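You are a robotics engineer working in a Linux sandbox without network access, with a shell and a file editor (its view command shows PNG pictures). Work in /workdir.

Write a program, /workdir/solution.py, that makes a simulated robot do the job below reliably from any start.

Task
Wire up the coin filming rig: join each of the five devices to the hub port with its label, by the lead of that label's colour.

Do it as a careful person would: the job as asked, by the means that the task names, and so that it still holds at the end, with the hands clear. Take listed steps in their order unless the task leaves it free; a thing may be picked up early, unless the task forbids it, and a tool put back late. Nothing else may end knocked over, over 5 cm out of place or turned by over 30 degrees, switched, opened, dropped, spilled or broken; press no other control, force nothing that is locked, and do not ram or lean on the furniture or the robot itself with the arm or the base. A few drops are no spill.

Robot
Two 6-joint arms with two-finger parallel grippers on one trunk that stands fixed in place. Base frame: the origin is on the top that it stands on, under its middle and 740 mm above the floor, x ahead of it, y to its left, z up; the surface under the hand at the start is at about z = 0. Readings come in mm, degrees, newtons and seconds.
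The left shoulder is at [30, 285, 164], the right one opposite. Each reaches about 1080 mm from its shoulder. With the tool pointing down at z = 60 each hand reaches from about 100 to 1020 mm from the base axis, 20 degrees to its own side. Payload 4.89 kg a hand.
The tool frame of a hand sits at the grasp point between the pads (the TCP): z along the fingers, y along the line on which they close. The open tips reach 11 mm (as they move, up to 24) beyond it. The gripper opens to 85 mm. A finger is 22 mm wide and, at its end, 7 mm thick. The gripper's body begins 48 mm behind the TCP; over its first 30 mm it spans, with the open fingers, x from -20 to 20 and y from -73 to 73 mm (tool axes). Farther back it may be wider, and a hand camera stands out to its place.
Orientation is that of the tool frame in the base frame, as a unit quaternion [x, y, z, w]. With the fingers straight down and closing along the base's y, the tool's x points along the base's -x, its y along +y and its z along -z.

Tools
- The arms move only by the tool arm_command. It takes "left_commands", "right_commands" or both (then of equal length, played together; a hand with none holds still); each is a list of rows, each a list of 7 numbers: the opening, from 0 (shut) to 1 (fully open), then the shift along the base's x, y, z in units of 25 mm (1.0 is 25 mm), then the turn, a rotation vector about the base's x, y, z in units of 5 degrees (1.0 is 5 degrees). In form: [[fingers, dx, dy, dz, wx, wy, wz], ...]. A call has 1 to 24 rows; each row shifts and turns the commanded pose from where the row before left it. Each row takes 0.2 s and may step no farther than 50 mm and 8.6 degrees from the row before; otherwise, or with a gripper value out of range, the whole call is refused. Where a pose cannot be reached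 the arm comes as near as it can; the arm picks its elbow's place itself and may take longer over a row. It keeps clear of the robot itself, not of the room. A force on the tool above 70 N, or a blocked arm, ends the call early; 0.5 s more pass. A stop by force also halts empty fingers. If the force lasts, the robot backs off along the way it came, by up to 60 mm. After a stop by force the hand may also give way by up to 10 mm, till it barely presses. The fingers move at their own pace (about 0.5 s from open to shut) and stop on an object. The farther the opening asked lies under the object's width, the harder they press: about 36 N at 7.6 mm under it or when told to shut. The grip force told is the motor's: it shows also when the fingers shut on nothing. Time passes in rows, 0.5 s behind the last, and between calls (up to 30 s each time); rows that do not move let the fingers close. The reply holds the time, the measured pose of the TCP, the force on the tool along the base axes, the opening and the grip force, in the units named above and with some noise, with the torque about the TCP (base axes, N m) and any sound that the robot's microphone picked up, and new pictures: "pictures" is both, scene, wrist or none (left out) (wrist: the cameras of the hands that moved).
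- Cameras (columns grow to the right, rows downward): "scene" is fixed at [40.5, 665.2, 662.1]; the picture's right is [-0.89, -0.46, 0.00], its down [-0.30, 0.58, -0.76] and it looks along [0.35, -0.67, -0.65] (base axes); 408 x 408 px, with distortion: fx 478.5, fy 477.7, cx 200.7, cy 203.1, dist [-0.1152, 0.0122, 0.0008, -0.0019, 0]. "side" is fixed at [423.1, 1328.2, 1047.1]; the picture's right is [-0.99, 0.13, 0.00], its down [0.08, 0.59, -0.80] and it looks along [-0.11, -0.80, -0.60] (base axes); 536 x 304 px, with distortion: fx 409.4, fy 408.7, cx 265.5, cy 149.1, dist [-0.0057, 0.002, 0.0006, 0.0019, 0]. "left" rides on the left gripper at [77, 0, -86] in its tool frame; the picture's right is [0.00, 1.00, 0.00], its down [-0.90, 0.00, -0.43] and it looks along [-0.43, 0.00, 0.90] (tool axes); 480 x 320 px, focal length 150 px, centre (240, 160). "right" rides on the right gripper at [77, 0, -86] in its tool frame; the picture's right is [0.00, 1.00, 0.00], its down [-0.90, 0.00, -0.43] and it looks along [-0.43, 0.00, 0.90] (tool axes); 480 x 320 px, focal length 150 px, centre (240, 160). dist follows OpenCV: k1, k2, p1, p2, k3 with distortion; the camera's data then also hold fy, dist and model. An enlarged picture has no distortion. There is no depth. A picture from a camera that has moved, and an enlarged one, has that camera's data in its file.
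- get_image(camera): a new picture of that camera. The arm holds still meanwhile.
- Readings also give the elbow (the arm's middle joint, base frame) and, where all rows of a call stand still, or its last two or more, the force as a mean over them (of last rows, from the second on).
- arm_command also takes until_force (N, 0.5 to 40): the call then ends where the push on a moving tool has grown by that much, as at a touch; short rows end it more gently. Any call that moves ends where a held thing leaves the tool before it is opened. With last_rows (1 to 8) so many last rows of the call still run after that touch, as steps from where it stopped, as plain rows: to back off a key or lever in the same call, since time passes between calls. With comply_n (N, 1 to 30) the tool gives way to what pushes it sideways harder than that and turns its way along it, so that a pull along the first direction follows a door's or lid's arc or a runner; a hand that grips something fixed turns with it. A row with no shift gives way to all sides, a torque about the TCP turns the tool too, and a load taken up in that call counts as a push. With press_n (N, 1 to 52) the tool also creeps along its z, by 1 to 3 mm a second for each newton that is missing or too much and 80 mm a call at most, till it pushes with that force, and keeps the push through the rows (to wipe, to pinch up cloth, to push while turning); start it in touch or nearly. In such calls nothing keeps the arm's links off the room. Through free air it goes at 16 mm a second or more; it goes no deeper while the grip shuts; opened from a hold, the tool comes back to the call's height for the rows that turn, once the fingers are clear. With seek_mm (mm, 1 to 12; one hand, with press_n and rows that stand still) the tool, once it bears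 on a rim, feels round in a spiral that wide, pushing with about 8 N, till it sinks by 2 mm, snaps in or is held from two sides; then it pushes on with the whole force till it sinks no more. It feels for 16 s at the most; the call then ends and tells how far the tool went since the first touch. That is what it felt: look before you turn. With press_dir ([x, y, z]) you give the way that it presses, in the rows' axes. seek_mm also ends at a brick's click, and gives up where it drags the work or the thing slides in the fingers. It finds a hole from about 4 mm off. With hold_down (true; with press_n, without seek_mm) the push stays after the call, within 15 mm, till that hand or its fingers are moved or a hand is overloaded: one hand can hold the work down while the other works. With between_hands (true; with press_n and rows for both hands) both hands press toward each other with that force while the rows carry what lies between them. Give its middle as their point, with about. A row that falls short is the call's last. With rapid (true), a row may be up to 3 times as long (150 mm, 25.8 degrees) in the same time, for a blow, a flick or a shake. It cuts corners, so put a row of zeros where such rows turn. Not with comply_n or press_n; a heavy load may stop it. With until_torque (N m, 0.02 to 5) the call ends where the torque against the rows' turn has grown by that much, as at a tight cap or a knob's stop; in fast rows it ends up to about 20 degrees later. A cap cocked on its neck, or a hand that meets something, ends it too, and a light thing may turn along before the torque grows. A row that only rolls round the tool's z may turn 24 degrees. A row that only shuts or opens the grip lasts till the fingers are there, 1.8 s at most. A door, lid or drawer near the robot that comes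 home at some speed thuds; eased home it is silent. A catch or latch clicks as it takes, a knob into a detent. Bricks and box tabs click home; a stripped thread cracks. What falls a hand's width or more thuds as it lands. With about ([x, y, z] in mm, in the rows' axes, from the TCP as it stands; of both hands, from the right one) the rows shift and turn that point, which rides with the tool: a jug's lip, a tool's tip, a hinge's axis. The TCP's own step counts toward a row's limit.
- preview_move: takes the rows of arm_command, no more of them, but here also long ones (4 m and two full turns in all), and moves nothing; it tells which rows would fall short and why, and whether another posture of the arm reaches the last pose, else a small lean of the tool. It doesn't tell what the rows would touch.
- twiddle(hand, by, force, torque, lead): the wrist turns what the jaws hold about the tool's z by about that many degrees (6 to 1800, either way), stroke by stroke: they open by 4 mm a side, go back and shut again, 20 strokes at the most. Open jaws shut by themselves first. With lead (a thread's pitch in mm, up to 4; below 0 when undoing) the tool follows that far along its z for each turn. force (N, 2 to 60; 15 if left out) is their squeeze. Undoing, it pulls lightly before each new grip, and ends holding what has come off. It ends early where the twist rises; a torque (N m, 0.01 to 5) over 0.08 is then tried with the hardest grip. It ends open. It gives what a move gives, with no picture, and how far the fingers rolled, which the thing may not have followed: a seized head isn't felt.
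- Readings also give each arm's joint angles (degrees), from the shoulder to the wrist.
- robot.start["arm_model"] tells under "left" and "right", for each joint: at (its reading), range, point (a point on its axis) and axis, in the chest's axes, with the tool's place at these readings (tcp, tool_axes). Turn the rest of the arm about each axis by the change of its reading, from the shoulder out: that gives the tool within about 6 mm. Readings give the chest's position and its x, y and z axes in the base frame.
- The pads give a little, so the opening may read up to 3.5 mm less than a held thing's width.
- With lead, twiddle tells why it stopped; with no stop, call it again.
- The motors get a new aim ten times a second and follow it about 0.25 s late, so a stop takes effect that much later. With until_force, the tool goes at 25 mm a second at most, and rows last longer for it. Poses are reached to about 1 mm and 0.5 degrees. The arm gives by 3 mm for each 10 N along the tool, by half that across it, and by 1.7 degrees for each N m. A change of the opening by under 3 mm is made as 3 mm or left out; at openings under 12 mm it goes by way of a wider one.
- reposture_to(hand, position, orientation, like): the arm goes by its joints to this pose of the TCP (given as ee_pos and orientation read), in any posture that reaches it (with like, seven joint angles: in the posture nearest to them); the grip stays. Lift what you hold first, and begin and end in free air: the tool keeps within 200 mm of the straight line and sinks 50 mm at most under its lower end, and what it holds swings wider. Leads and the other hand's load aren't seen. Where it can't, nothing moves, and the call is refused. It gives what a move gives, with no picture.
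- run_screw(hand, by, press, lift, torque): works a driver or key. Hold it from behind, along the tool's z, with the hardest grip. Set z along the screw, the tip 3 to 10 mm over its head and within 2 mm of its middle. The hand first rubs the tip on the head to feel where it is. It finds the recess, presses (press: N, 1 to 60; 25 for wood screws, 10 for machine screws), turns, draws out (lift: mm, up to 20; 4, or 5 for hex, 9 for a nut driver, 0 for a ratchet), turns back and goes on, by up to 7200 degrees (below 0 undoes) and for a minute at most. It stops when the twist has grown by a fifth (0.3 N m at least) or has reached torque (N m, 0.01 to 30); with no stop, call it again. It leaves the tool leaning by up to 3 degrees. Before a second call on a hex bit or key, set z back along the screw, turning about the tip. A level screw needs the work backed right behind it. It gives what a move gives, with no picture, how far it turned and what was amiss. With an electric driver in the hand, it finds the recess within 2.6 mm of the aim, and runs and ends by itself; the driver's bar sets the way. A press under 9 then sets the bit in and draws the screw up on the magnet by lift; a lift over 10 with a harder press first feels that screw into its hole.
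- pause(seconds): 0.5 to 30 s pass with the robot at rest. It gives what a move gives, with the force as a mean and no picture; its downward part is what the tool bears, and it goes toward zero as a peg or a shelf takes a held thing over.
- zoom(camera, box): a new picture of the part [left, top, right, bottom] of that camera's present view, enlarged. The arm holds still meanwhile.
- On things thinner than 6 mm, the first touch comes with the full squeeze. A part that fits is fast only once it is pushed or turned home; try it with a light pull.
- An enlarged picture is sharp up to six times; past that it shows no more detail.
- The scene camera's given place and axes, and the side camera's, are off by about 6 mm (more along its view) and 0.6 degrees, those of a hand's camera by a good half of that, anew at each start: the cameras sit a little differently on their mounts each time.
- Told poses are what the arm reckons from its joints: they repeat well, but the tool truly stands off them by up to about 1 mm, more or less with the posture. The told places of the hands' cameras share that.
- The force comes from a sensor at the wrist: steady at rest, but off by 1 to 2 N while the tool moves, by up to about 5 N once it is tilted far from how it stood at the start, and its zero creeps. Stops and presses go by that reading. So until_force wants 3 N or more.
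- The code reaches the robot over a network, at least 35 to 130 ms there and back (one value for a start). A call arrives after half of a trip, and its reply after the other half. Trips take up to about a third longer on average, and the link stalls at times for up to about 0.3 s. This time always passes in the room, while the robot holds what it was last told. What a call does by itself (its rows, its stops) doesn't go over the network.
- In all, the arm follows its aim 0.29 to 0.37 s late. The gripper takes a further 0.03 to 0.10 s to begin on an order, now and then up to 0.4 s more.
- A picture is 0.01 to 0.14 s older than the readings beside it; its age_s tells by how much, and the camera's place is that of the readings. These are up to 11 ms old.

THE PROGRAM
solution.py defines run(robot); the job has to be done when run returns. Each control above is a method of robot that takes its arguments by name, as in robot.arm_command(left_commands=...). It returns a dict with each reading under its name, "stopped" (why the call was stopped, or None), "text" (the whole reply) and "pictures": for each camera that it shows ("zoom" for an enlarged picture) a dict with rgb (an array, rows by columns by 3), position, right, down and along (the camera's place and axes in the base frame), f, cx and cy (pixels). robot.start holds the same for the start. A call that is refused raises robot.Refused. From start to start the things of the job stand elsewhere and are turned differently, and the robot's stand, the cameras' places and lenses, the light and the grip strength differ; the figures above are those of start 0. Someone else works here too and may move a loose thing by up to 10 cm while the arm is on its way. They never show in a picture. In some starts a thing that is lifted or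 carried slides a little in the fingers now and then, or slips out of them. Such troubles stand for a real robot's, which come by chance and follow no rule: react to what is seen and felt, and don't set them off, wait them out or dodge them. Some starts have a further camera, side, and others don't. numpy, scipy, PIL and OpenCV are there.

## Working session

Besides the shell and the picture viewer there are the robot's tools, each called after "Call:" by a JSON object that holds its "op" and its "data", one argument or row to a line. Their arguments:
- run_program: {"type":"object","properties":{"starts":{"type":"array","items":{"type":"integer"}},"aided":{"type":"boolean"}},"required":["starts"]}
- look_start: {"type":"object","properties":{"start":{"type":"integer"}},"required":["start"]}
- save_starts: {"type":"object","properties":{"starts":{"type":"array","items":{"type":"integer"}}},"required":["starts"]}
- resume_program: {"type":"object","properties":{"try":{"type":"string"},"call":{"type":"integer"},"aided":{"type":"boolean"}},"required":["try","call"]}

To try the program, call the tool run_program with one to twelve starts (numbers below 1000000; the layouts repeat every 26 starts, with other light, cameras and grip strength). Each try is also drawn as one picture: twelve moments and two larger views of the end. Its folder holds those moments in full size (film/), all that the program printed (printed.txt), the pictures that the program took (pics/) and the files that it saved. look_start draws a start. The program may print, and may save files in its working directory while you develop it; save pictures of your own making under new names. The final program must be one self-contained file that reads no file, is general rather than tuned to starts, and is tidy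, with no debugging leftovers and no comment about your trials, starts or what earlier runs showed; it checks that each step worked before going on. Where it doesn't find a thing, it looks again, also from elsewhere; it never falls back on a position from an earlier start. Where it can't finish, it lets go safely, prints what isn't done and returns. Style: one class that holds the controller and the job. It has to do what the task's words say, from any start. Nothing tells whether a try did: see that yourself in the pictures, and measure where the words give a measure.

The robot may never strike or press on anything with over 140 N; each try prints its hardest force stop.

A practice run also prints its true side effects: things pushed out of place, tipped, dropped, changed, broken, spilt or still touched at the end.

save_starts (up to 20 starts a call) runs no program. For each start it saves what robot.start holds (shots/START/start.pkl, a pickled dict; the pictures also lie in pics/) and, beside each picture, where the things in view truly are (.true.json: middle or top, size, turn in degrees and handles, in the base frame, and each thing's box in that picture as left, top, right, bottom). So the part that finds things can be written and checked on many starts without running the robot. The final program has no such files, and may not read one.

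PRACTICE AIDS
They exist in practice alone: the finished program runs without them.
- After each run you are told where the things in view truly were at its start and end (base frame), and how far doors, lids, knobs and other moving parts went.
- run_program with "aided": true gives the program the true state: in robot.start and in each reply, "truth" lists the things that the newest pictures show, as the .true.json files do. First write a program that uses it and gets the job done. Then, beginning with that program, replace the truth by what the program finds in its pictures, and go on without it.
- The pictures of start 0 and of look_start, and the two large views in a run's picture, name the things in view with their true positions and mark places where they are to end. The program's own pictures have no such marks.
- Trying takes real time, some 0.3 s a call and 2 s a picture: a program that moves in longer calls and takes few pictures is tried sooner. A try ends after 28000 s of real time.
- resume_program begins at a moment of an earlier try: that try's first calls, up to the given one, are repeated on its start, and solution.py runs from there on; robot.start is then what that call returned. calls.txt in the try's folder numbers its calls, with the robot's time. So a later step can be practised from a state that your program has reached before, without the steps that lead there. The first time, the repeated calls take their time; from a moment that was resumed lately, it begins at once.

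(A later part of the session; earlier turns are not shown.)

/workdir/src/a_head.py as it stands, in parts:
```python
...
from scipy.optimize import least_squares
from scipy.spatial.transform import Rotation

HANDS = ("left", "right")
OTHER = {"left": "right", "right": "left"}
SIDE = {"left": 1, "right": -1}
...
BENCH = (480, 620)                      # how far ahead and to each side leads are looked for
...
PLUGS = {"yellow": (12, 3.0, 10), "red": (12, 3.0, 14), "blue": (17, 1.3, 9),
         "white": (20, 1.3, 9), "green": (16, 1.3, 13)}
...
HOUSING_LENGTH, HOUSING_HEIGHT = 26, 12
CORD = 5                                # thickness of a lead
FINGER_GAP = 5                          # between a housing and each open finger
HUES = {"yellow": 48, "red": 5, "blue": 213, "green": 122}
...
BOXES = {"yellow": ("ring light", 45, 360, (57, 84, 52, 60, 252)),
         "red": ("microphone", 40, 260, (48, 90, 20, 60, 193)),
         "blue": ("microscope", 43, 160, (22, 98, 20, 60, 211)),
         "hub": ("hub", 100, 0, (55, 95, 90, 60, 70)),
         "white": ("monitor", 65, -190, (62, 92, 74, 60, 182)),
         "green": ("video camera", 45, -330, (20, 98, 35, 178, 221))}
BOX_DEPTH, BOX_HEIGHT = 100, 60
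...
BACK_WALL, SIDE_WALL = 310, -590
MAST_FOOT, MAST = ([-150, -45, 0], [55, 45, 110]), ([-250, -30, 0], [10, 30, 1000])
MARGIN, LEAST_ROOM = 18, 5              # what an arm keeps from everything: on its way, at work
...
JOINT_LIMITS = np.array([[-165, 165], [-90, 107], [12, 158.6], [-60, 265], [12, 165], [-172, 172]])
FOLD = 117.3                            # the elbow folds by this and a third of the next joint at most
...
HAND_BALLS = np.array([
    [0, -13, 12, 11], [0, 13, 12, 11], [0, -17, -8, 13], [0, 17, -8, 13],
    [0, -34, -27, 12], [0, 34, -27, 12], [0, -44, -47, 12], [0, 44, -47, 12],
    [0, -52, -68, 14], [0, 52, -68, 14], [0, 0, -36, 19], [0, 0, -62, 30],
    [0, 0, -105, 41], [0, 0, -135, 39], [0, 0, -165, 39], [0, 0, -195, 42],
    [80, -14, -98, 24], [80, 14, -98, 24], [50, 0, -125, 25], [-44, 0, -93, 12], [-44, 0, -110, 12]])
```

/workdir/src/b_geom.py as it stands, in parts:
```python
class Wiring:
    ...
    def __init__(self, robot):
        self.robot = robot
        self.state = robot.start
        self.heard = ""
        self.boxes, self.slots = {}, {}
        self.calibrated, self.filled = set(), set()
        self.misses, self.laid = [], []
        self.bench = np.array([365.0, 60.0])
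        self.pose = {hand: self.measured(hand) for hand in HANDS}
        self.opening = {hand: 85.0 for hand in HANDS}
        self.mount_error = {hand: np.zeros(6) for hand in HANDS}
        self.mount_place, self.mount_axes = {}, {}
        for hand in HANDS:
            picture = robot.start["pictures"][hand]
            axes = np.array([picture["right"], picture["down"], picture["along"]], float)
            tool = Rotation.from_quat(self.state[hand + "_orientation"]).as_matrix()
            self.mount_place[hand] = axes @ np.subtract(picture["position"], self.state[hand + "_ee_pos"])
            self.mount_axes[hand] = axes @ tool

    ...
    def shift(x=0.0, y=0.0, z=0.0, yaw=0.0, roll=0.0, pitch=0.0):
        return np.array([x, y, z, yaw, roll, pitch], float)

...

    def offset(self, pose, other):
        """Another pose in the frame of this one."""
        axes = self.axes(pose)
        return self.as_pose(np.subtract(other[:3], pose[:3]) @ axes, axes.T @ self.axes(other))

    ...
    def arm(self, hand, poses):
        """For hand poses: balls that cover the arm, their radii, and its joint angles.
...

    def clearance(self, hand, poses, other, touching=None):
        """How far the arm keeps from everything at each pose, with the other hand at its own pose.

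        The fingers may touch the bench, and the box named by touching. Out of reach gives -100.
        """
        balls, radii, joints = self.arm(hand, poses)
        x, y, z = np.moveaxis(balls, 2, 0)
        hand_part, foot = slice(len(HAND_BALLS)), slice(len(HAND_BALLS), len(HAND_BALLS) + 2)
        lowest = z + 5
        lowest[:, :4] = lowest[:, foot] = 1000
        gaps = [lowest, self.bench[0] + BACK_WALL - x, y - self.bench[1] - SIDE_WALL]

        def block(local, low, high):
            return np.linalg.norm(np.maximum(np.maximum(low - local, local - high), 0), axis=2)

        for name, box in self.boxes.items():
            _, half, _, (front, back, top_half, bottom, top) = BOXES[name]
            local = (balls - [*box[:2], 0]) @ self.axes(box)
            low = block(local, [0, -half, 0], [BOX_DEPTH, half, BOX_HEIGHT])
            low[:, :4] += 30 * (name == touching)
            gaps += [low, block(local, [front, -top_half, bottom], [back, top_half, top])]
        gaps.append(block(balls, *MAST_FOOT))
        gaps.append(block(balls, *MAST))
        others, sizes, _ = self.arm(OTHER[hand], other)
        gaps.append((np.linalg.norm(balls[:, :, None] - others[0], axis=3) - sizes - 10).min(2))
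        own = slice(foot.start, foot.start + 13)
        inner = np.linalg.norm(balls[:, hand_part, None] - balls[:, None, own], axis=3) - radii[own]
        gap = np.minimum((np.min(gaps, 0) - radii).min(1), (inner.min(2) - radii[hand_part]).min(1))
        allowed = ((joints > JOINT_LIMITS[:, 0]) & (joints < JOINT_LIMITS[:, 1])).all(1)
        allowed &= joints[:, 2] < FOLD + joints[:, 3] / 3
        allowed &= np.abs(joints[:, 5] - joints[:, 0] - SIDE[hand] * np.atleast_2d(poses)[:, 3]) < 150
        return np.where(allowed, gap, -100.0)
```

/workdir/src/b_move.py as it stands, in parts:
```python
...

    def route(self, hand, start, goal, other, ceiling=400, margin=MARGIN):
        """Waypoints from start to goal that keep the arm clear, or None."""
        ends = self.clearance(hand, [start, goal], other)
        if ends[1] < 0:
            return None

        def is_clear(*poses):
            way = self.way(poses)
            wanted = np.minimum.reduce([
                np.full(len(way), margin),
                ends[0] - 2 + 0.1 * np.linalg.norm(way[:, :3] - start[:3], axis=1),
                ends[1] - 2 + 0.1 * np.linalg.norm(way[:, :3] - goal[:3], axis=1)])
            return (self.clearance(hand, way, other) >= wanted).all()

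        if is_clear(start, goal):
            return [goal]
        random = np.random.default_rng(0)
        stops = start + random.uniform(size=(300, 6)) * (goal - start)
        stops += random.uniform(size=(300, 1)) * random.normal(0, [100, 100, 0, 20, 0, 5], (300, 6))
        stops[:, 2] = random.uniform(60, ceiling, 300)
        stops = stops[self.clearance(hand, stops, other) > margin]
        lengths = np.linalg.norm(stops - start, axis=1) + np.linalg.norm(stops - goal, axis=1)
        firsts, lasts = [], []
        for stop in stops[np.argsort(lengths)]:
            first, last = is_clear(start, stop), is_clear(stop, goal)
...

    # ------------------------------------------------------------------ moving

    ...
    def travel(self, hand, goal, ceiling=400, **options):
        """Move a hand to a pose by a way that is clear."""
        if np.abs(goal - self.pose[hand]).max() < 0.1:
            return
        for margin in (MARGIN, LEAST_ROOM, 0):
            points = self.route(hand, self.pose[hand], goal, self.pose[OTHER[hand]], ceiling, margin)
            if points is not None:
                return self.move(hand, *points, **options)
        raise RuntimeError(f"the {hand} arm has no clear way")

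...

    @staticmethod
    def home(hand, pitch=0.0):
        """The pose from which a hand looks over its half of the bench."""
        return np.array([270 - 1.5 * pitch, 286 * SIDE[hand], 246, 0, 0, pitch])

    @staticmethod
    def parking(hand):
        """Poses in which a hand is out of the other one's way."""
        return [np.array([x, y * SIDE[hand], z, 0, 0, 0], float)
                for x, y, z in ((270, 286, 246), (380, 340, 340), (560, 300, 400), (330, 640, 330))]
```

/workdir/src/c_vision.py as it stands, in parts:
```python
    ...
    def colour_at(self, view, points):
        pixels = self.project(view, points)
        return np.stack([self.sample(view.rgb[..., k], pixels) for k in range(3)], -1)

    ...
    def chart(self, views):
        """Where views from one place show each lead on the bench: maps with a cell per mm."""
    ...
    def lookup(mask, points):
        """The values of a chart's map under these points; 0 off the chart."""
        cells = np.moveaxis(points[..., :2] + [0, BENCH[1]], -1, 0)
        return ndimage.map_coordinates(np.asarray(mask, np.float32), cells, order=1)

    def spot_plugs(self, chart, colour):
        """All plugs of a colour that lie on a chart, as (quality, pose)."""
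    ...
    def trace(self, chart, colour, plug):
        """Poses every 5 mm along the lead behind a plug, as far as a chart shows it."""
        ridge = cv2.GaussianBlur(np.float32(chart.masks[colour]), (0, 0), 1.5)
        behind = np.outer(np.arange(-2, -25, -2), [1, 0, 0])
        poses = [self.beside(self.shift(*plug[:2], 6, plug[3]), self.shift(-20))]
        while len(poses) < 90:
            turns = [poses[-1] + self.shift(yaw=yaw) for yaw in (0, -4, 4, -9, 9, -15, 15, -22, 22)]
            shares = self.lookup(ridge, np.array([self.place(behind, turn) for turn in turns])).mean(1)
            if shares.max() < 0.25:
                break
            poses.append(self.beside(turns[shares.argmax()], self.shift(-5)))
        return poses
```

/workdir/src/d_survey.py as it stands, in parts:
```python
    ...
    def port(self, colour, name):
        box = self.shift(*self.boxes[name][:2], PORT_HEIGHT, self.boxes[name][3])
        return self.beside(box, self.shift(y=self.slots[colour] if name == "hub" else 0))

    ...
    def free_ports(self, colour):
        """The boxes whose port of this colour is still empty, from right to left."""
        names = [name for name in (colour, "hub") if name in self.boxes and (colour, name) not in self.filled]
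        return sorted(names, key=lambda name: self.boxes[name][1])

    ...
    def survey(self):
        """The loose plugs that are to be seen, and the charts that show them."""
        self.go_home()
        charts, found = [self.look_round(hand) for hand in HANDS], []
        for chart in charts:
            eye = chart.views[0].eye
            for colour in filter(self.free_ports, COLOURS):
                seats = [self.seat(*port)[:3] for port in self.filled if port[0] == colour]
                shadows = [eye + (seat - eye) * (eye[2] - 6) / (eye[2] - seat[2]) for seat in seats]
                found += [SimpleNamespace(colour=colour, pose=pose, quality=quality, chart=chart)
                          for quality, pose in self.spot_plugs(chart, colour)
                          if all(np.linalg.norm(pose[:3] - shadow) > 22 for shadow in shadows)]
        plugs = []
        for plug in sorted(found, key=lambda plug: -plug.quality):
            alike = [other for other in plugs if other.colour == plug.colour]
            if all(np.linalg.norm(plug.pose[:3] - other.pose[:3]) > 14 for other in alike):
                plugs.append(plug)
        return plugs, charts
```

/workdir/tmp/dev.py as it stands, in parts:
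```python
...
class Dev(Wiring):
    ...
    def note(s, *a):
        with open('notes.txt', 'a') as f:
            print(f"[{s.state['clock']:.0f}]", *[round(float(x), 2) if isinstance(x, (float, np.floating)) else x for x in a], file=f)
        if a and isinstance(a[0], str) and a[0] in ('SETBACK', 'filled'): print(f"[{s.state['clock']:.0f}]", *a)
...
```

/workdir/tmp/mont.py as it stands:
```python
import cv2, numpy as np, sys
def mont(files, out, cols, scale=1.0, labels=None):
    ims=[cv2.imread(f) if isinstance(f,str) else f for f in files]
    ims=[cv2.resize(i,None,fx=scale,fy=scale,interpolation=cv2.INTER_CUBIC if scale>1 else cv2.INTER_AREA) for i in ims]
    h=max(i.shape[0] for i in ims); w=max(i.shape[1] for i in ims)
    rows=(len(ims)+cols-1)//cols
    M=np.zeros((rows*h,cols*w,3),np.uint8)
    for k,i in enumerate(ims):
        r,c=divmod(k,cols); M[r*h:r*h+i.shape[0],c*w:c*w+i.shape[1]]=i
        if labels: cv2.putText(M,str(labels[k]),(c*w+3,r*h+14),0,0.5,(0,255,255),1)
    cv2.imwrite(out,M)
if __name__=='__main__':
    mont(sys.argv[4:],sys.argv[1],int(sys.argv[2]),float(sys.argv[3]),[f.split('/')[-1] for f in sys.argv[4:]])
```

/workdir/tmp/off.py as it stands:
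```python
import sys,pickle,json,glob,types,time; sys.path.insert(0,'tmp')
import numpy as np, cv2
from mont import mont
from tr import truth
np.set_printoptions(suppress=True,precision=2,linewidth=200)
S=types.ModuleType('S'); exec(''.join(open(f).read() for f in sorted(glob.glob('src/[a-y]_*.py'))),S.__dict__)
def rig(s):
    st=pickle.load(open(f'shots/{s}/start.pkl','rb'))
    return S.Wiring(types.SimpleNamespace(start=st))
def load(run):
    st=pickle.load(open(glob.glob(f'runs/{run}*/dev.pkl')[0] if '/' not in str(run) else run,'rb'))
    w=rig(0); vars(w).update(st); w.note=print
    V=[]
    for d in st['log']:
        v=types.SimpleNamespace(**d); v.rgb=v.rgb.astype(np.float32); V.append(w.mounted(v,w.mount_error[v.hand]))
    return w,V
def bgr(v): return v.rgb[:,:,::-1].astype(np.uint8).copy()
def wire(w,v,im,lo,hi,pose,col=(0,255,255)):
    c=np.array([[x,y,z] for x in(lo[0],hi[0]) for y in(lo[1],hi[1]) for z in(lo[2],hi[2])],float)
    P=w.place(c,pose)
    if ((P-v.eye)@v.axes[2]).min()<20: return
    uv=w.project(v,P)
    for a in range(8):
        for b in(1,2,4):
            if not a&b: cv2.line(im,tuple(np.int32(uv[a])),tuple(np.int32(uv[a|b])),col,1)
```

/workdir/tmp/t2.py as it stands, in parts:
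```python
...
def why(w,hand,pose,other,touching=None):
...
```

```bash
cd /workdir && cp -r src tmp/src_v1 && python3 - <<'E'
import re
s=open('src/b_geom.py').read()
a=s.index("    @staticmethod\n    def axes(pose)"); b=s.index("    def offset(self, pose, other)")
s=s[:a]+'''    @staticmethod
    def axes(pose):
        angles = np.array(pose, float)[..., 3:]
        turns = Rotation.from_euler("ZXY", angles.reshape(-1, 3), degrees=True)
        return turns.as_matrix().reshape(*angles.shape, 3)

    @staticmethod
    def as_pose(point, axes, yaw_near=0.0):
        turns = Rotation.from_matrix(axes.reshape(-1, 3, 3))
        angles = turns.as_euler("ZXY", degrees=True).reshape(axes.shape[:-1])
        angles[..., 0] += 360 * np.round((yaw_near - angles[..., 0]) / 360)
        return np.concatenate([point, angles], -1)

    def place(self, points, pose):
        """Points given in the frame of a pose, in the base frame."""
        return np.asarray(points, float) @ self.axes(pose).T + np.asarray(pose, float)[:3]

    def beside(self, pose, offset):
        """The pose that has this offset, itself a pose, in the frame of another."""
        pose, offset, axes = np.asarray(pose), np.asarray(offset), self.axes(pose)
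        return self.as_pose(pose[..., :3] + (axes @ offset[..., :3, None])[..., 0],
                            axes @ self.axes(offset), pose[..., 3] + offset[..., 3])

'''+s[b:]
a=s.index("    def clearance(")
s=s[:a]+'''    def clearance(self, hand, poses, other, touching=None):
        """How far the arm keeps from everything at each pose, with the other hand at its own pose.

        Several poses of the other hand give a row for each. The fingers may touch the bench, and
        the box named by touching. Out of reach gives -100.
        """
        balls, radii, joints = self.arm(hand, poses)
        allowed = ((joints > JOINT_LIMITS[:, 0]) & (joints < JOINT_LIMITS[:, 1])).all(1)
        allowed &= joints[:, 2] < FOLD + joints[:, 3] / 3
        allowed &= np.abs(joints[:, 5] - joints[:, 0] - SIDE[hand] * np.atleast_2d(poses)[:, 3]) < 150
        balls = balls[allowed]
        x, y, z = np.moveaxis(balls, 2, 0)
        hand_part, foot = slice(len(HAND_BALLS)), slice(len(HAND_BALLS), len(HAND_BALLS) + 2)
        lowest = z + 5
        lowest[:, :4] = lowest[:, foot] = 1000
        gaps = [lowest, self.bench[0] + BACK_WALL - x, y - self.bench[1] - SIDE_WALL]

        def block(local, low, high):
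            return np.linalg.norm(local - np.clip(local, low, high), axis=2)

        for name, box in self.boxes.items():
            _, half, _, (front, back, top_half, bottom, top) = BOXES[name]
            local = (balls - [*box[:2], 0]) @ self.axes(box)
            low = block(local, [0, -half, 0], [BOX_DEPTH, half, BOX_HEIGHT])
            low[:, :4] += 30 * (name == touching)
            gaps += [low, block(local, [front, -top_half, bottom], [back, top_half, top])]
        gaps += [block(balls, *MAST_FOOT), block(balls, *MAST)]
        own = slice(foot.start, foot.start + 13)
        inner = np.linalg.norm(balls[:, hand_part, None] - balls[:, None, own], axis=3) - radii[own]
        gaps = np.min(gaps, 0)
        gaps[:, hand_part] = np.minimum(gaps[:, hand_part], inner.min(2))
        others, sizes, _ = self.arm(OTHER[hand], other)
        rooms = np.full((len(others), len(allowed)), -100.0)
        for room, centres in zip(rooms, others):
            apart = (cdist(balls.reshape(-1, 3), centres) - sizes - 10).min(1)
            room[allowed] = (np.minimum(gaps, apart.reshape(gaps.shape)) - radii).min(1)
        return rooms if np.ndim(other) > 1 else rooms[0]
'''
open('src/b_geom.py','w').write(s)
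s=open('src/a_head.py').read()
s=s.replace("from scipy.spatial.transform","from scipy.spatial.distance import cdist\nfrom scipy.spatial.transform")
open('src/a_head.py','w').write(s)
s=open('src/b_move.py').read()
a=s.index("        random = np.random.default_rng(0)"); b=s.index("    # ------------------------------------------------------------------ moving")
s=s[:a]+'''        # Two trees of clear ways grow through random stops, from the start and from the goal.
        random, trees = np.random.default_rng(0), ([[start]], [[goal]])
        for _ in range(rounds):
            stops = start + random.uniform(size=(200, 6)) * (goal - start)
            stops += random.uniform(size=(200, 1)) * random.normal(0, [100, 100, 0, 20, 0, 5], (200, 6))
            stops[:, 2] = random.uniform(60, ceiling, 200)
            stops = stops[self.clearance(hand, stops, other) > margin]
            for stop in stops[np.argsort(cdist(stops, [start, goal]).sum(1))]:
                ways = []
                for tree in trees:
                    nearest = sorted(tree[1:], key=lambda way: np.linalg.norm(way[-1] - stop))[:2]
                    way = next((way for way in tree[:1] + nearest if is_clear(way[-1], stop)), None)
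                    if way:
                        ways.append(way)
                        tree.append(way + [stop])
                if len(ways) == 2:
                    return ways[0][1:] + [stop] + ways[1][::-1]
        return None

'''+s[b:]
s=s.replace("ceiling=400, margin=MARGIN):","ceiling=400, margin=MARGIN, rounds=1):")
s=s.replace('''        for margin in (MARGIN, LEAST_ROOM, 0):
            points = self.route(hand, self.pose[hand], goal, self.pose[OTHER[hand]], ceiling, margin)''','''        for margin, rounds in ((MARGIN, 1), (10, 1), (LEAST_ROOM, 4), (0, 8)):
            points = self.route(hand, self.pose[hand], goal, self.pose[OTHER[hand]], ceiling, margin, rounds)''')
open('src/b_move.py','w').write(s)
E
cat > tmp/t4.py <<'E'
import sys; sys.path.insert(0,'tmp')
from off import *
w,V=load('runs/023_start1/dev.pkl')
print(w.pose)
for m,r in ((18,1),(10,1),(5,1),(5,4),(0,8)):
    t=time.time(); p=w.route('right',w.pose['right'],w.home('right'),w.pose['left'],400,m,r); print(m,r,round(time.time()-t,1),p and np.array(p).round())
P=np.tile(w.home('left'),(3000,1)); t=time.time(); w.clearance('left',P,w.parking('right')); print(time.time()-t)
t=time.time(); w.clearance('left',P[:15],w.home('right')); print(time.time()-t)
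w,V=load('runs/023_start0/dev.pkl')
S0=[v for v in V if v.tag=='look_round'][:8]
w.filled=set()
for ch in (w.chart(S0[:4]),w.chart(S0[4:])):
  for c in S.COLOURS:
    print(c,[(p[[0,1]].round(),len(w.trace(ch,c,p))) for q,p in w.spot_plugs(ch,c)])
E
sed -i 's/while len(poses) < 90/while len(poses) < 130/' src/c_vision.py; python3 tmp/t4.py
```

```text
{'left': array([270., 286., 246.,   0.,   0.,   0.]), 'right': array([150.8 , -90.51,  55.46, -93.56,   0.23, -13.83])}
18 1 0.1 None
10 1 0.1 None
5 1 0.1 None
5 4 0.4 [[ 303. -112.  115.  -50.    0.   -5.]
 [ 358. -168.  138.  -69.    0.    2.]
 [ 338. -231.  161.   -5.    0.   -5.]
 [ 270. -286.  246.    0.    0.    0.]]
0 8 0.1 [[ 255.  -71.  114.  -89.    0.   -9.]
 [ 338. -180.  122.  -48.    0.   -9.]
 [ 362. -188.  161.  -43.    0.   -3.]
 [ 270. -286.  246.    0.    0.    0.]]
0.5390486717224121
0.002482175827026367
yellow [(array([140., 199.]), 90), (array([167., 228.]), 90)]
red [(array([310., 238.]), 90), (array([349., 212.]), 38)]
blue [(array([244., -59.]), 92), (array([259., -26.]), 92)]
white []
green []
yellow []
red []
blue [(array([244., -59.]), 24), (array([259., -26.]), 19)]
white [(array([ 337., -233.]), 41), (array([ 374., -206.]), 40)]
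green [(array([ 223., -487.]), 91), (array([ 268., -497.]), 91)]
```

```bash
cd /workdir && cat > src/e_plan.py <<'E'
    # ------------------------------------------------------------------ choosing what to do

    def taken(self, plug):
        """A map of where leads lie, without this plug and the lead just behind it."""
        own = np.zeros(plug.chart.seen.shape, np.uint8)
        spine = np.array([self.place([x, 0, 0], plug.pose) for x in (20, -13)]
                         + [pose[:3] for pose in plug.lead[:44]])
        cells = np.int32(spine[:, 1::-1] + [BENCH[1], 0])
        cv2.polylines(own, [cells[:2]], False, 1, PLUGS[plug.colour][0] + 9)
        cv2.polylines(own, [cells[1:]], False, 1, 13)
        own = own.astype(bool) & plug.chart.masks[plug.colour]
        return np.float32(np.any(list(plug.chart.masks.values()), 0) & ~own)

    def crowding(self, plug, pose, width):
        """The share of the room that the fingers need around a pose which leads take up."""
        half = width / 2 + FINGER_GAP + 11
        room = np.mgrid[-16:17:2, -half:half + 1, 0:1].reshape(3, -1).T
        return self.lookup(plug.taken, self.place(room, pose)).mean()

    def destination(self, plug, plugs):
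        """The box for a plug, such that its lead ends up in a plain bend."""
        names = self.free_ports(plug.colour)
        mates = [other for other in plugs if other.colour == plug.colour and other is not plug]
        if len(names) == 1 or not mates:
            return min(names, key=lambda name: np.linalg.norm(self.boxes[name][:2] - plug.pose[:2]))
        left = self.axes(plug.pose)[:, 1] + self.axes(mates[0].pose)[:, 1] + [0, 0.3, 0]
        return names[int(left @ (plug.pose - mates[0].pose)[:3] > 0)]

    def anchor(self, colour):
        """The port in which one end of a lead already sits, or None."""
        return next((self.port(*port) for port in self.filled if port[0] == colour), None)

    def unwound(self, plug):
        """A plug's pose with its yaw counted so that turning it to its port leaves no loop."""
        anchor = self.anchor(plug.colour)
        middle = 0 if anchor is None else 70 * np.sign(self.port(plug.colour, plug.name)[1] - anchor[1])
        return plug.pose + self.shift(yaw=360 * np.round((middle - plug.pose[3]) / 360))

    def grasps(self, width, yaws=(0,), rolls=(0,), pitches=PITCHES):
        """Poses of a hand in the frame of a plug or a lead, with the fingertips just off the bench."""
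        grasps = np.array([self.shift(-3 * (width > CORD), 0, 0, yaw, roll, pitch)
                           for yaw in yaws for roll in rolls for pitch in pitches])
        grasps[:, 2] = self.lowest(width, grasps) - HOUSING_HEIGHT / 2
        return grasps

    @staticmethod
    def lowest(width, poses):
        """The least height of hand poses at which the open fingers keep off the bench."""
        tilts = np.abs(np.sin(np.radians(poses[..., 4:])))
        return tilts @ [width / 2 + FINGER_GAP + 6, 11] + (1.5 if width > CORD else 0.9)

    def strain(self, hand, frames, grasps, touching=None):
        """How cramped an arm is, by parking place of the other hand, frame and grasp."""
        poses = self.beside(np.asarray(frames)[..., None, :], grasps)
        room = self.clearance(hand, poses.reshape(-1, 6), self.parking(OTHER[hand]), touching)
        room = room.reshape(-1, *poses.shape[:-1])
        return np.where(room < LEAST_ROOM, np.inf, np.maximum(MARGIN - room, 0))

    def hold_costs(self, poses, width, grasps):
        """The cost of taking something up, by hand, parking place, its pose and the grasp."""
        poses = np.atleast_2d(poses)
        awkward = np.abs(grasps[:, 3:] - [0, 0, -15 * (width > CORD)]) @ [0.02, 1.0, 0.3]
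        costs = np.array([self.strain(hand, [poses, poses + self.shift(z=45)], grasps).max(1)
                          - SIDE[hand] * poses[:, 1:2] / 100 for hand in HANDS])
        return costs + awkward + 2 * np.arange(costs.shape[1])[:, None, None]

    def plug_costs(self, plug, poses):
        """The cost of taking a plug straight to its port, by hand, parking place, pose and grasp."""
        width, _, tip = PLUGS[plug.colour]
        seat, grasps = self.seat(plug.colour, plug.name), self.grasps(width)
        frames = self.beside(seat, [self.shift(), self.shift(-tip - 5), self.shift(-tip - 5, 0, 30)])
        at_port = np.array([self.strain(hand, frames, grasps, plug.name).max(1, keepdims=True)
                            - SIDE[hand] * seat[1] / 100 for hand in HANDS])
        return at_port + self.hold_costs(poses, width, grasps)

    def cheapest(self, plug, costs, grasps, pose, width, goal):
        """The cheapest step from a pose to a goal for which the arm also has its ways, or None."""
        best = costs.min(2)
        for side, rank in sorted(np.argwhere(best < np.inf), key=lambda index: best[tuple(index)])[:5]:
            hand, grasp = HANDS[side], grasps[costs[side, rank].argmin()]
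            home, park = self.home(hand), self.parking(OTHER[hand])[rank]
            lifted, arrived = self.beside([pose + self.shift(z=45), goal], grasp)
            if all(self.route(hand, start, end, park, ceiling, LEAST_ROOM, 3) for start, end, ceiling
                   in ((lifted, arrived, 140), (home, lifted, 400), (arrived, home, 400))):
                return SimpleNamespace(colour=plug.colour, name=plug.name, origin=plug.pose, pose=pose,
                                       width=width, goal=goal, hand=hand, park=park, grasp=grasp,
                                       held=None, cost=best[side, rank])
        return None

    def plug_step(self, plug):
        """A step that takes a plug straight to its port, or None."""
        width, _, tip = PLUGS[plug.colour]
        goal = self.beside(self.seat(plug.colour, plug.name), self.shift(-tip - 5, 0, 30))
        step = self.cheapest(plug, plug.costs, self.grasps(width), plug.pose, width, goal)
        if step:
            step.action = self.plug_in
        return step

    def is_slack(self, colour, start, goal, length):
        """Whether a point that has this much lead to its plugged end may go from start to goal."""
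        anchor = self.anchor(colour)
        return anchor is None or (np.linalg.norm(goal[:2] - anchor[:2])
                                  < max(np.linalg.norm(start[:2] - anchor[:2]), 0.7 * length))

    def handles(self, plug):
        """Where a plug can be moved by: its housing, and straight stretches of its lead."""
        stretch = np.outer(range(-10, 11, 2), [1, 0, 0])
        spots = [(0, plug.pose, PLUGS[plug.colour][0])] if plug.quality else []
        spots += [(20 + 5 * index, plug.lead[index], CORD) for index in range(4, min(len(plug.lead), 42), 3)
                  if self.lookup(plug.chart.masks[plug.colour], self.place(stretch, plug.lead[index])).mean() > 0.7]
        for along, pose, width in spots:
            grasps = (self.grasps(width, (0, 180, -180), (0,), (-20, -10, 0, 10)) if width > CORD
                      else self.grasps(width, (0, 180, -180), (0,), (-10, 0, 10)))
            costs = self.hold_costs(pose, width, grasps)[:, :, 0]
            costs += 150 * self.crowding(plug, pose, width) + 25 * self.misses_near(plug.colour, pose)
            if costs.min() < np.inf:
                yield SimpleNamespace(along=along, pose=pose, width=width, grasps=grasps, costs=costs)

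    def shift_step(self, plug):
        """A step that brings a plug to where it lies free and can go to its port, or None.

        Held near, a plug goes along with the hand and turns as its lead swings. Held far
        behind, it only follows a pull.
        """
        moves = np.array([[far * np.cos(way), far * np.sin(way)] for way in np.radians(range(0, 360, 30))
                          for far in (35, 60, 90, 125, 165, 210)])
        ahead, aside = moves.T
        offsets = np.c_[moves, 0 * ahead, np.clip(0.4 * aside, -70, 70), 0 * moves]
        goals = self.beside(plug.pose, offsets)
        doubts = [self.shift(12, 0, 0, 20), self.shift(-12, 12, 0, -20), self.shift(0, -12)]
        landings = np.concatenate([goals + doubt for doubt in doubts])
        worth = np.minimum(self.plug_costs(plug, landings).min((0, 1, 3)), 70).reshape(len(doubts), -1).mean(0)
        worth += [200 * self.crowding(plug, goal, PLUGS[plug.colour][0] + 14) for goal in goals]
        worth += 0.04 * np.hypot(ahead, aside) + self.random.uniform(0, 2, len(goals))
        worth[self.lookup(plug.chart.seen, goals) < 1] = np.inf
        options = []
        for handle in self.handles(plug):
            loose = min(handle.along / 140, 1)
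            costs = worth + handle.costs.min() + loose * (4 + 0.15 * np.abs(aside) + 0.4 * np.maximum(ahead, 0))
            costs += (1 - loose) * 0.12 * np.maximum(-ahead, 0)
            moved = self.beside(plug.pose, offsets * [1, 1, 1, 1 - loose, 1, 1])
            options += [(cost, handle, goal) for cost, goal
                        in zip(costs, self.beside(moved, self.offset(plug.pose, handle.pose)))
                        if cost < np.inf and self.is_slack(plug.colour, handle.pose, goal, LEAD - handle.along)]
        for cost, handle, goal in sorted(options, key=lambda option: option[0])[:60]:
            costs = np.maximum(handle.costs, self.hold_costs(goal, handle.width, handle.grasps)[:, :, 0])
            step = self.cheapest(plug, costs, handle.grasps, handle.pose, handle.width, goal + self.shift(z=25))
            if step:
                step.action, step.goal, step.cost = self.lay_aside, goal, cost
                return step
        return None

    def misses_near(self, colour, pose):
        """How often a try to take a lead at about this place has come to nothing."""
        return sum(colour == other and np.linalg.norm(place[:2] - pose[:2]) < 15 for other, place in self.misses)

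    def choose(self, plugs):
        """The next step. Plugs that lie free go first, then leads already begun, then the farthest."""
        tasks = []
        for plug in plugs:
            plug.name = self.destination(plug, plugs)
            plug.pose = self.unwound(plug)
            plug.lead = self.trace(plug.chart, plug.colour, plug.pose)
            plug.taken, plug.costs = self.taken(plug), self.plug_costs(plug, plug.pose)[:, :, 0]
            misses = self.misses_near(plug.colour, plug.pose)
            rank = 600 * max(1.8 - plug.quality, 0) + 300 * len(self.free_ports(plug.colour)) - plug.pose[0]
            hindrance = (2500 * self.crowding(plug, plug.pose, PLUGS[plug.colour][0]) + 250 * misses
                         + 15 * max(plug.costs.min() - 20, 0))
            tasks.append((rank + 400 + 50 * misses, self.shift_step, plug))
            if plug.quality and hindrance < np.inf:
                tasks.append((rank + hindrance, self.plug_step, plug))
        for _, plan, plug in sorted(tasks, key=lambda task: task[0]):
            step = plan(plug)
            self.note("plan", plan.__name__, plug.colour, plug.name, plug.pose[[0, 1, 3]].round(), plug.quality, self.crowding(plug, plug.pose, PLUGS[plug.colour][0]), step and (step.width, step.hand, step.grasp[3:], step.park[:2], round(step.cost), step.pose[[0, 1, 3]].round(), step.goal[[0, 1, 3]].round()))
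            if step:
                return step
        return None
E
python3 - <<'E'
s=open('src/a_head.py').read()
s=s.replace('''CORD = 5                                # thickness of a lead
''','''CORD, LEAD = 5, 480                     # thickness and length of a lead
PITCHES = (-25, -20, -15, -11, -8, -6, -4, -2, 0)      # of a hand that takes a plug to its port
''')
open('src/a_head.py','w').write(s)
s=open('src/b_geom.py').read()
s=s.replace("self.misses, self.laid = [], []","self.misses, self.random = [], np.random.default_rng(0)")
open('src/b_geom.py','w').write(s)
s=open('src/d_survey.py').read()
s=s.replace('''        for plug in sorted(found, key=lambda plug: -plug.quality):''','''        for plug in sorted(found, key=lambda plug: np.linalg.norm(
                plug.pose[:3] - plug.chart.views[0].eye) / 500 - plug.quality):''')
open('src/d_survey.py','w').write(s)
E
cat > tmp/pl.py <<'E'
# replay the planner on a logged survey: pl.py RUNDIR clock
import sys; sys.path.insert(0,'tmp')
from off import *
def at(run,clock,filled=None):
    w,V=load(f'runs/{run}/dev.pkl'); w.random=np.random.default_rng(0); w.misses=[]
    L=[v for v in V if v.tag=='look_round' and v.clock<clock+0.6][-8:]
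    if filled is not None: w.filled=set(filled)
    w.go_home=lambda:None; it=iter([L[:4],L[4:]]); w.look_round=lambda h:w.chart(next(it))
    w.pose={h:w.home(h) for h in S.HANDS}
    return w,L
if __name__=='__main__':
    w,L=at(sys.argv[1],float(sys.argv[2]),eval(sys.argv[3]) if len(sys.argv)>3 else None)
    t=time.time(); plugs,ch=w.survey(); print(time.time()-t,[(p.colour,p.pose[[0,1,3]].round(),round(p.quality,2)) for p in plugs])
    t=time.time(); w.choose(plugs); print(time.time()-t)
    for p in plugs:
        t=time.time(); st=w.shift_step(p); print(p.colour,p.pose[[0,1,3]].round(),round(p.costs.min()),st and (st.width,st.hand,st.grasp[3:],round(st.cost),st.pose[[0,1,3]].round(),st.goal[[0,1,3]].round()),round(time.time()-t,1))
E
python3 tmp/pl.py 023_start11 644; python3 tmp/pl.py 023_start1 429;  python3 tmp/pl.py 023_start1 45 '[]'
```

```text
1.1380908489227295 [('green', array([ 266., -196., -108.]), np.float64(2.07)), ('green', array([ 289., -190.,  -66.]), np.float64(2.07)), ('white', array([ 292., -149.,  -82.]), np.float64(1.83))]
plan shift_step white white [ 292. -149.  -82.] 1.825792328171108 0.1967353 (5, 'right', array([0., 0., 0.]), array([270., 286.]), 16, array([ 283., -111.,  -73.]), array([ 311., -108.,  -63.]))
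1.262758731842041
green [ 266. -196. -108.] 2 (5, 'right', array([0., 0., 0.]), 17, array([ 266., -128.,  -78.]), array([ 250., -102.,  -84.])) 1.1
green [ 289. -190.  -66.] -3 (5, 'right', array([0., 0., 0.]), 10, array([ 266., -124.,  -82.]), array([ 290., -113.,  -75.])) 1.3
white [ 292. -149.  -82.] -4 (5, 'right', array([0., 0., 0.]), 16, array([ 283., -111.,  -73.]), array([ 311., -108.,  -63.])) 1.2
1.445089340209961 [('yellow', array([254., 420.,  90.]), np.float64(2.4)), ('blue', array([ 115.,   79., -121.]), np.float64(2.39)), ('blue', array([ 154.,   55., -119.]), np.float64(2.4)), ('red', array([174., 255.,  96.]), np.float64(2.0)), ('white', array([ 221., -104.,  -88.]), np.float64(2.0))]
plan plug_step white white [ 221. -104.  -88.] 1.9950130082465507 0.06650924 (20, 'right', array([  0.,   0., -15.]), array([270., 286.]), -2, array([ 221., -104.,  -88.]), array([ 325., -141.,    3.]))
0.8707506656646729
1.506424903869629 [('red', array([224., 304.,  97.]), np.float64(2.4)), ('green', array([ 178., -208., -120.]), np.float64(2.38)), ('yellow', array([246., 416., 118.]), np.float64(2.4)), ('green', array([ 139., -184., -118.]), np.float64(2.36)), ('yellow', array([287., 438., 118.]), np.float64(2.4)), ('blue', array([ 115.,   79., -121.]), np.float64(2.39)), ('blue', array([ 154.,   55., -119.]), np.float64(2.4)), ('white', array([242., -72., -92.]), np.float64(2.39)), ('red', array([175., 296.,  91.]), np.float64(2.01)), ('white', array([282., -78., -93.]), np.float64(2.2))]
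plan plug_step red hub [224. 304.  97.] 2.399633526802063 0.0 (12, 'left', array([  0.,   0., -15.]), array([ 270., -286.]), -4, array([224., 304.,  97.]), array([334.,  98.,   1.]))
0.42856860160827637
red [224. 304.  97.] -4 (12, 'left', array([  0.,   0., -20.]), 3, array([224., 304.,  97.]), array([210., 272., 104.])) 1.2
green [ 178. -208. -120.] 2 (5, 'left', array([0., 0., 0.]), 8, array([ 229., -122., -120.]), array([ 247.,  -92., -120.])) 0.9Traceback (most recent call last):
  File "/workdir/tmp/pl.py", line 16, in <module>
    t=time.time(); st=w.shift_step(p); print(p.colour,p.pose[[0,1,3]].round(),round(p.costs.min()),st and (st.width,st.hand,st.grasp[3:],round(st.cost),st.pose[[0,1,3]].round(),st.goal[[0,1,3]].round()),round(time.time()-t,1))
                                                                              ~~~~~^^^^^^^^^^^^^^^
OverflowError: cannot convert float infinity to integer
Traceback (most recent call last):
  File "/workdir/tmp/pl.py", line 16, in <module>
    t=time.time(); st=w.shift_step(p); print(p.colour,p.pose[[0,1,3]].round(),round(p.costs.min()),st and (st.width,st.hand,st.grasp[3:],round(st.cost),st.pose[[0,1,3]].round(),st.goal[[0,1,3]].round()),round(time.time()-t,1))
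                                                                              ~~~~~^^^^^^^^^^^^^^^
OverflowError: cannot convert float infinity to integer
```

```bash
cd /workdir && sed -i 's/round(p.costs.min())/p.costs.min().round()/' tmp/pl.py && python3 tmp/pl.py 023_start1 429 | tail -5;  python3 tmp/pl.py 023_start1 45 '[]' | tail -10; python3 tmp/pl.py 023_start0 291 '[]' | grep green | tail -2
cat > tmp/t5.py <<'E'
import sys; sys.path.insert(0,'tmp')
from off import *
import glob
for run in sorted(glob.glob('runs/02[34]_*')):
    w,V=load(run+'/dev.pkl')
    for i,v in enumerate(V):
        if v.tag!='ends_in_hand': continue
        op=v.opening
        best=[]
        pv=[u for u in V[:i] if u.tag=='measure_plug'][-1]
        print(run[5:],i,v.clock,op,v.pose[5].round(),end=' | ')
    print()
    break
E
```

```text
yellow [254. 420.  90.] inf (5, 'left', array([  0.,   0., -10.]), 79, array([184., 221.,  89.]), array([184.,  96.,  89.])) 0.9
blue [ 115.   79. -121.] -1.0 (17, 'left', array([  0.,   0., -20.]), 2, array([ 115.,   79., -121.]), array([  97.,   49., -121.])) 0.8
blue [ 154.   55. -119.] 2.0 (5, 'left', array([ 0.,  0., 10.]), 13, array([ 238.,  190., -123.]), array([ 319.,  334., -123.])) 1.0
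red [174. 255.  96.] inf (5, 'left', array([0., 0., 0.]), 21, array([179., 140.,  87.]), array([159.,  85.,  89.])) 1.0
white [ 221. -104.  -88.] -2.0 (5, 'right', array([0., 0., 0.]), 4, array([218., -34., -88.]), array([245., -34., -81.])) 1.7
red [224. 304.  97.] -4.0 (12, 'left', array([  0.,   0., -20.]), 3, array([224., 304.,  97.]), array([210., 272., 104.])) 1.1
green [ 178. -208. -120.] 2.0 (5, 'left', array([0., 0., 0.]), 8, array([ 229., -122., -120.]), array([ 247.,  -92., -120.])) 1.0
yellow [246. 416. 118.] inf (5, 'left', array([  0.,   0., -10.]), 55, array([259., 305.,  90.]), array([287., 252.,  90.])) 0.8
green [ 139. -184. -118.] 9.0 (5, 'right', array([0., 0., 0.]), 13, array([ 207.,  -56., -118.]), array([ 250.,   23., -118.])) 1.3
yellow [287. 438. 118.] inf None 0.7
blue [ 115.   79. -121.] -1.0 (17, 'left', array([  0.,   0., -20.]), 2, array([ 115.,   79., -121.]), array([  80.,   79., -133.])) 0.8
blue [ 154.   55. -119.] 2.0 (17, 'left', array([  0.,   0., -20.]), 5, array([ 154.,   55., -119.]), array([ 155.,   20., -112.])) 0.8
white [242. -72. -92.] -2.0 (5, 'left', array([0., 0., 0.]), 7, array([240.,  58., -84.]), array([243., 148., -84.])) 1.1
red [175. 296.  91.] inf (5, 'right', array([0., 0., 0.]), 26, array([202.,  94., 120.]), array([204.,   4., 120.])) 1.1
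white [282. -78. -93.] -0.0 (5, 'left', array([ 0.,  0., 10.]), 10, array([287.,  52., -93.]), array([293., 177., -93.])) 1.1
green [ 223. -487. -102.] inf (5, 'right', array([  0.,   0., -10.]), 6, array([ 258., -316., -110.]), array([ 303., -111., -110.])) 0.6
green [ 268. -497. -102.] 22.0 (5, 'right', array([0., 0., 0.]), 2, array([ 305., -342., -110.]), array([ 331., -219., -110.])) 0.8
```

```bash
cd /workdir && cat > tmp/t3.py <<'E'
import sys; sys.path.insert(0,'tmp')
from t2 import *
from pl import at
w,L=at('023_start1',429)
print({k:v[[0,1,3]].round() for k,v in w.boxes.items()})
seat=w.seat('yellow','yellow')
for h in S.HANDS:
  for pi in (-15,-4,0,4,8):
    g=w.grasps(12,pitches=[pi])[0]
    for x,z in ((0,0),(-15,0),(-15,30)):
        p=w.beside(w.beside(seat,w.shift(x,0,z)),g)
        if h=='left' or (x,z)==(-15,0): print(h,pi,x,z,w.clearance(h,p,w.parking(S.OTHER[h]),'yellow')[:,0].round(),*why(w,h,p,w.parking(S.OTHER[h])[2]))
E
python3 tmp/t3.py; python3 - <<'E'
import sys; sys.path.insert(0,'tmp')
import re,ast,glob,json
for s in range(26):
    o={}
    for f in glob.glob(f'shots/{s}/pics/*.true.json'):
        j=json.load(open(f))
        for t in (j if isinstance(j,list) else j.get('things',j.get('truth',[]))):
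            if 'ring' in t['name'] or 'camera' in t['name']: o[t['name'][:5]]=(t.get('centre') or t.get('middle'),t.get('yaw'))
    print(s,o,end='; ')
E
```

```text
{'hub': array([367.,  61.,   1.]), 'red': array([365., 320.,   0.]), 'white': array([ 352., -139.,    3.]), 'yellow': array([343., 428.,  11.]), 'blue': array([343., 220.,  -1.]), 'green': array([ 365., -279.,    2.])}
left -15 0 0 [-100. -100. -100. -100.] [-40. -37. 166. 142.  83. -28.] {}
left -15 -15 0 [-100. -100. -100. -100.] [-43. -46. 167. 133.  82. -31.] {'mast34': 9}
left -15 -15 30 [-100. -100. -100. -100.] [-43. -53. 163. 123.  82. -31.] {'mast34': -13}
left -4 0 0 [11. 11. 11. 11.] [-33. -24. 158. 138.  89. -22.] {'yellowL10': 11}
left -4 -15 0 [-100. -100. -100. -100.] [-35. -29. 159. 134.  88. -24.] {}
left -4 -15 30 [36. 36. 36. 36.] [-35. -35. 156. 125.  88. -24.] {}
left 0 0 0 [7. 7. 7. 7.] [-31. -20. 155. 135.  90. -20.] {'yellowT19': 17, 'yellowL10': 7}
left 0 -15 0 [18. 18. 18. 18.] [-33. -24. 157. 132.  90. -22.] {}
left 0 -15 30 [32. 32. 32. 32.] [-33. -30. 153. 123.  90. -22.] {}
left 4 0 0 [6. 6. 6. 6.] [-30. -17. 152. 131.  91. -19.] {'yellowT52': 6, 'yellowL10': 6}
left 4 -15 0 [16. 16. 16. 16.] [-31. -21. 154. 129.  91. -20.] {'yellowL10': 16}
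left 4 -15 30 [23. 23. 23. 23.] [-31. -26. 151. 121.  91. -20.] {}
left 8 0 0 [-8. -8. -8. -8.] [-28. -14. 149. 127.  92. -17.] {'yellowT52': -8, 'yellowL5': 4}
left 8 -15 0 [2. 2. 2. 2.] [-29. -17. 151. 126.  93. -18.] {'yellowT52': 2, 'yellowL10': 13}
left 8 -15 30 [14. 14. 14. 14.] [-29. -22. 148. 118.  93. -18.] {'yellowT20': 14}
right -15 -15 0 [-42. -16. -16. -79.] [ 68.  59.  48. 115. 103.  57.] {'blueT46': 17, 'mast34': -16}
right -4 -15 0 [-49.   8.   8. -37.] [ 66.  62.  39. 104.  93.  55.] {'mast34': 8}
right 0 -15 0 [-54.  10.  17. -32.] [65. 64. 35. 99. 90. 54.] {'mast34': 17}
right 4 -15 0 [-46.   1.  16. -27.] [64. 66. 31. 94. 87. 53.] {'yellowL10': 16}
right 8 -15 0 [-35.  -4.   6. -19.] [63. 69. 25. 89. 84. 51.] {'yellowT52': 6, 'yellowL10': 13}
0 {}; 1 {}; 2 {'video': ([465.0, -320.0, 110.0], -90.0)}; 3 {}; 4 {'video': ([459.0, -373.0, 110.0], -86.0)}; 5 {}; 6 {'video': ([427.0, -368.0, 110.0], -88.0)}; 7 {'video': ([459.0, -373.0, 110.0], -91.0)}; 8 {}; 9 {}; 10 {}; 11 {}; 12 {'video': ([459.0, -369.0, 110.0], -90.0)}; 13 {}; 14 {}; 15 {}; 16 {'ring ': ([430.0, 427.0, 126.0], -87.0)}; 17 {'video': ([396.0, -387.0, 110.0], -107.0)}; 18 {'video': ([450.0, -384.0, 110.0], -96.0)}; 19 {}; 20 {'video': ([464.0, -376.0, 110.0], -91.0)}; 21 {'video': ([438.0, -371.0, 110.0], -83.0)}; 22 {'video': ([465.0, -370.0, 110.0], -90.0)}; 23 {}; 24 {}; 25 {'video': ([443.0, -374.0, 110.0], -103.0)}; 
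```

```bash
cd /workdir && cat > tmp/t5.py <<'E'
import sys; sys.path.insert(0,'tmp')
from off import *
import glob
from scipy import ndimage
def marks(w,v,plug):
    spots=np.moveaxis(np.mgrid[-34:26:0.2,-1.5:1.6:0.5,3:4][...,0],0,-1)
    shades=np.log(np.nan_to_num(w.colour_at(v,w.place(spots,plug))).mean(1)+25)
    steps=np.linalg.norm(ndimage.gaussian_filter1d(shades,1.5,axis=0,order=1),axis=1)
    steps=np.minimum(steps,0.05)
    return steps-ndimage.gaussian_filter1d(steps,10)
def slip(a,b):
    sh=np.arange(-25,26)
    return [round(0.2*sh[np.argmax([np.roll(a,k)[part]@b[part] for k in sh])],1) for part in (slice(25,170),slice(170,None))]
import matplotlib; matplotlib.use('Agg')
for run in sorted(glob.glob('runs/02[34]_*')):
    w,V=load(run+'/dev.pkl'); o=[]
    for i,v in enumerate(V):
        if v.tag=='measure_plug': first=None
        if v.tag!='ends_in_hand': continue
        if first is None:
            g=w.grasps(round(v.opening),pitches=[v.pose[5]])[0]; held=w.offset(g,np.zeros(6))
            first=marks(w,v,w.beside(v.pose,held)); o.append(f'| {v.opening:.0f}:'); continue
        o.append(str([float(x) for x in slip(first,marks(w,v,w.beside(v.pose,held)))]).replace(' ',''))
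    print(run[5:],*o)
E
sed -i '/matplotlib/d' tmp/t5.py; python3 tmp/t5.py
```

```text
023_start0 | 20: [-0.4,0.4] | 20: [-0.8,0.0] | 12: [0.2,0.0] | 12: [0.0,0.0] | 17: [-0.2,-0.2] | 17: [0.0,0.4] | 16: [0.0,0.0] | 16: [-0.2,0.0] | 12: [0.0,0.0] | 12: [0.0,0.0] [-1.8,-2.2] | 12: [0.2,-0.2] | 12: [0.2,0.0]
023_start1 | 12: [0.0,0.0] | 12: [0.0,0.0] | 16: [0.2,0.0] | 16: [-0.2,0.2] | 20: [0.0,0.0] | 20: [0.2,0.2] | 20: [0.0,0.2]
023_start11 | 12: [0.8,-0.2] | 12: [0.2,0.0] | 20: [0.0,0.0] | 12: [0.2,-0.2] | 17: [-4.2,0.0] | 17: [-1.0,0.4] | 12: [0.0,0.0] | 12: [3.8,3.2]
023_start6 | 20: [-0.4,0.0] | 20: [-0.2,0.0] | 12: [-4.0,0.0] | 12: [0.0,0.0] | 16: [0.0,0.2] | 16: [0.2,0.0] | 12: [0.2,-0.2] | 12: [0.0,0.0] | 17: [2.6,4.4] | 17: [0.0,0.2]
024_start0 | 20: [-0.8,0.8] [-1.0,0.8] [-1.2,0.8] [-1.2,1.0] [-0.4,-2.6]
024_start26 | 12: [-0.2,0.2] [-0.6,0.4] [-0.6,0.4] [-1.2,0.8] [-1.0,0.6] [-2.0,0.8] [-2.0,1.0] [-2.2,1.4]
024_start52 | 17: [0.0,0.2] [-3.2,-3.8] [5.0,3.4] [0.8,3.6] [4.2,-3.6] [4.0,-2.6] [2.0,-4.6] [2.6,5.0]
024_start78 | 12: [-1.0,0.6]
```

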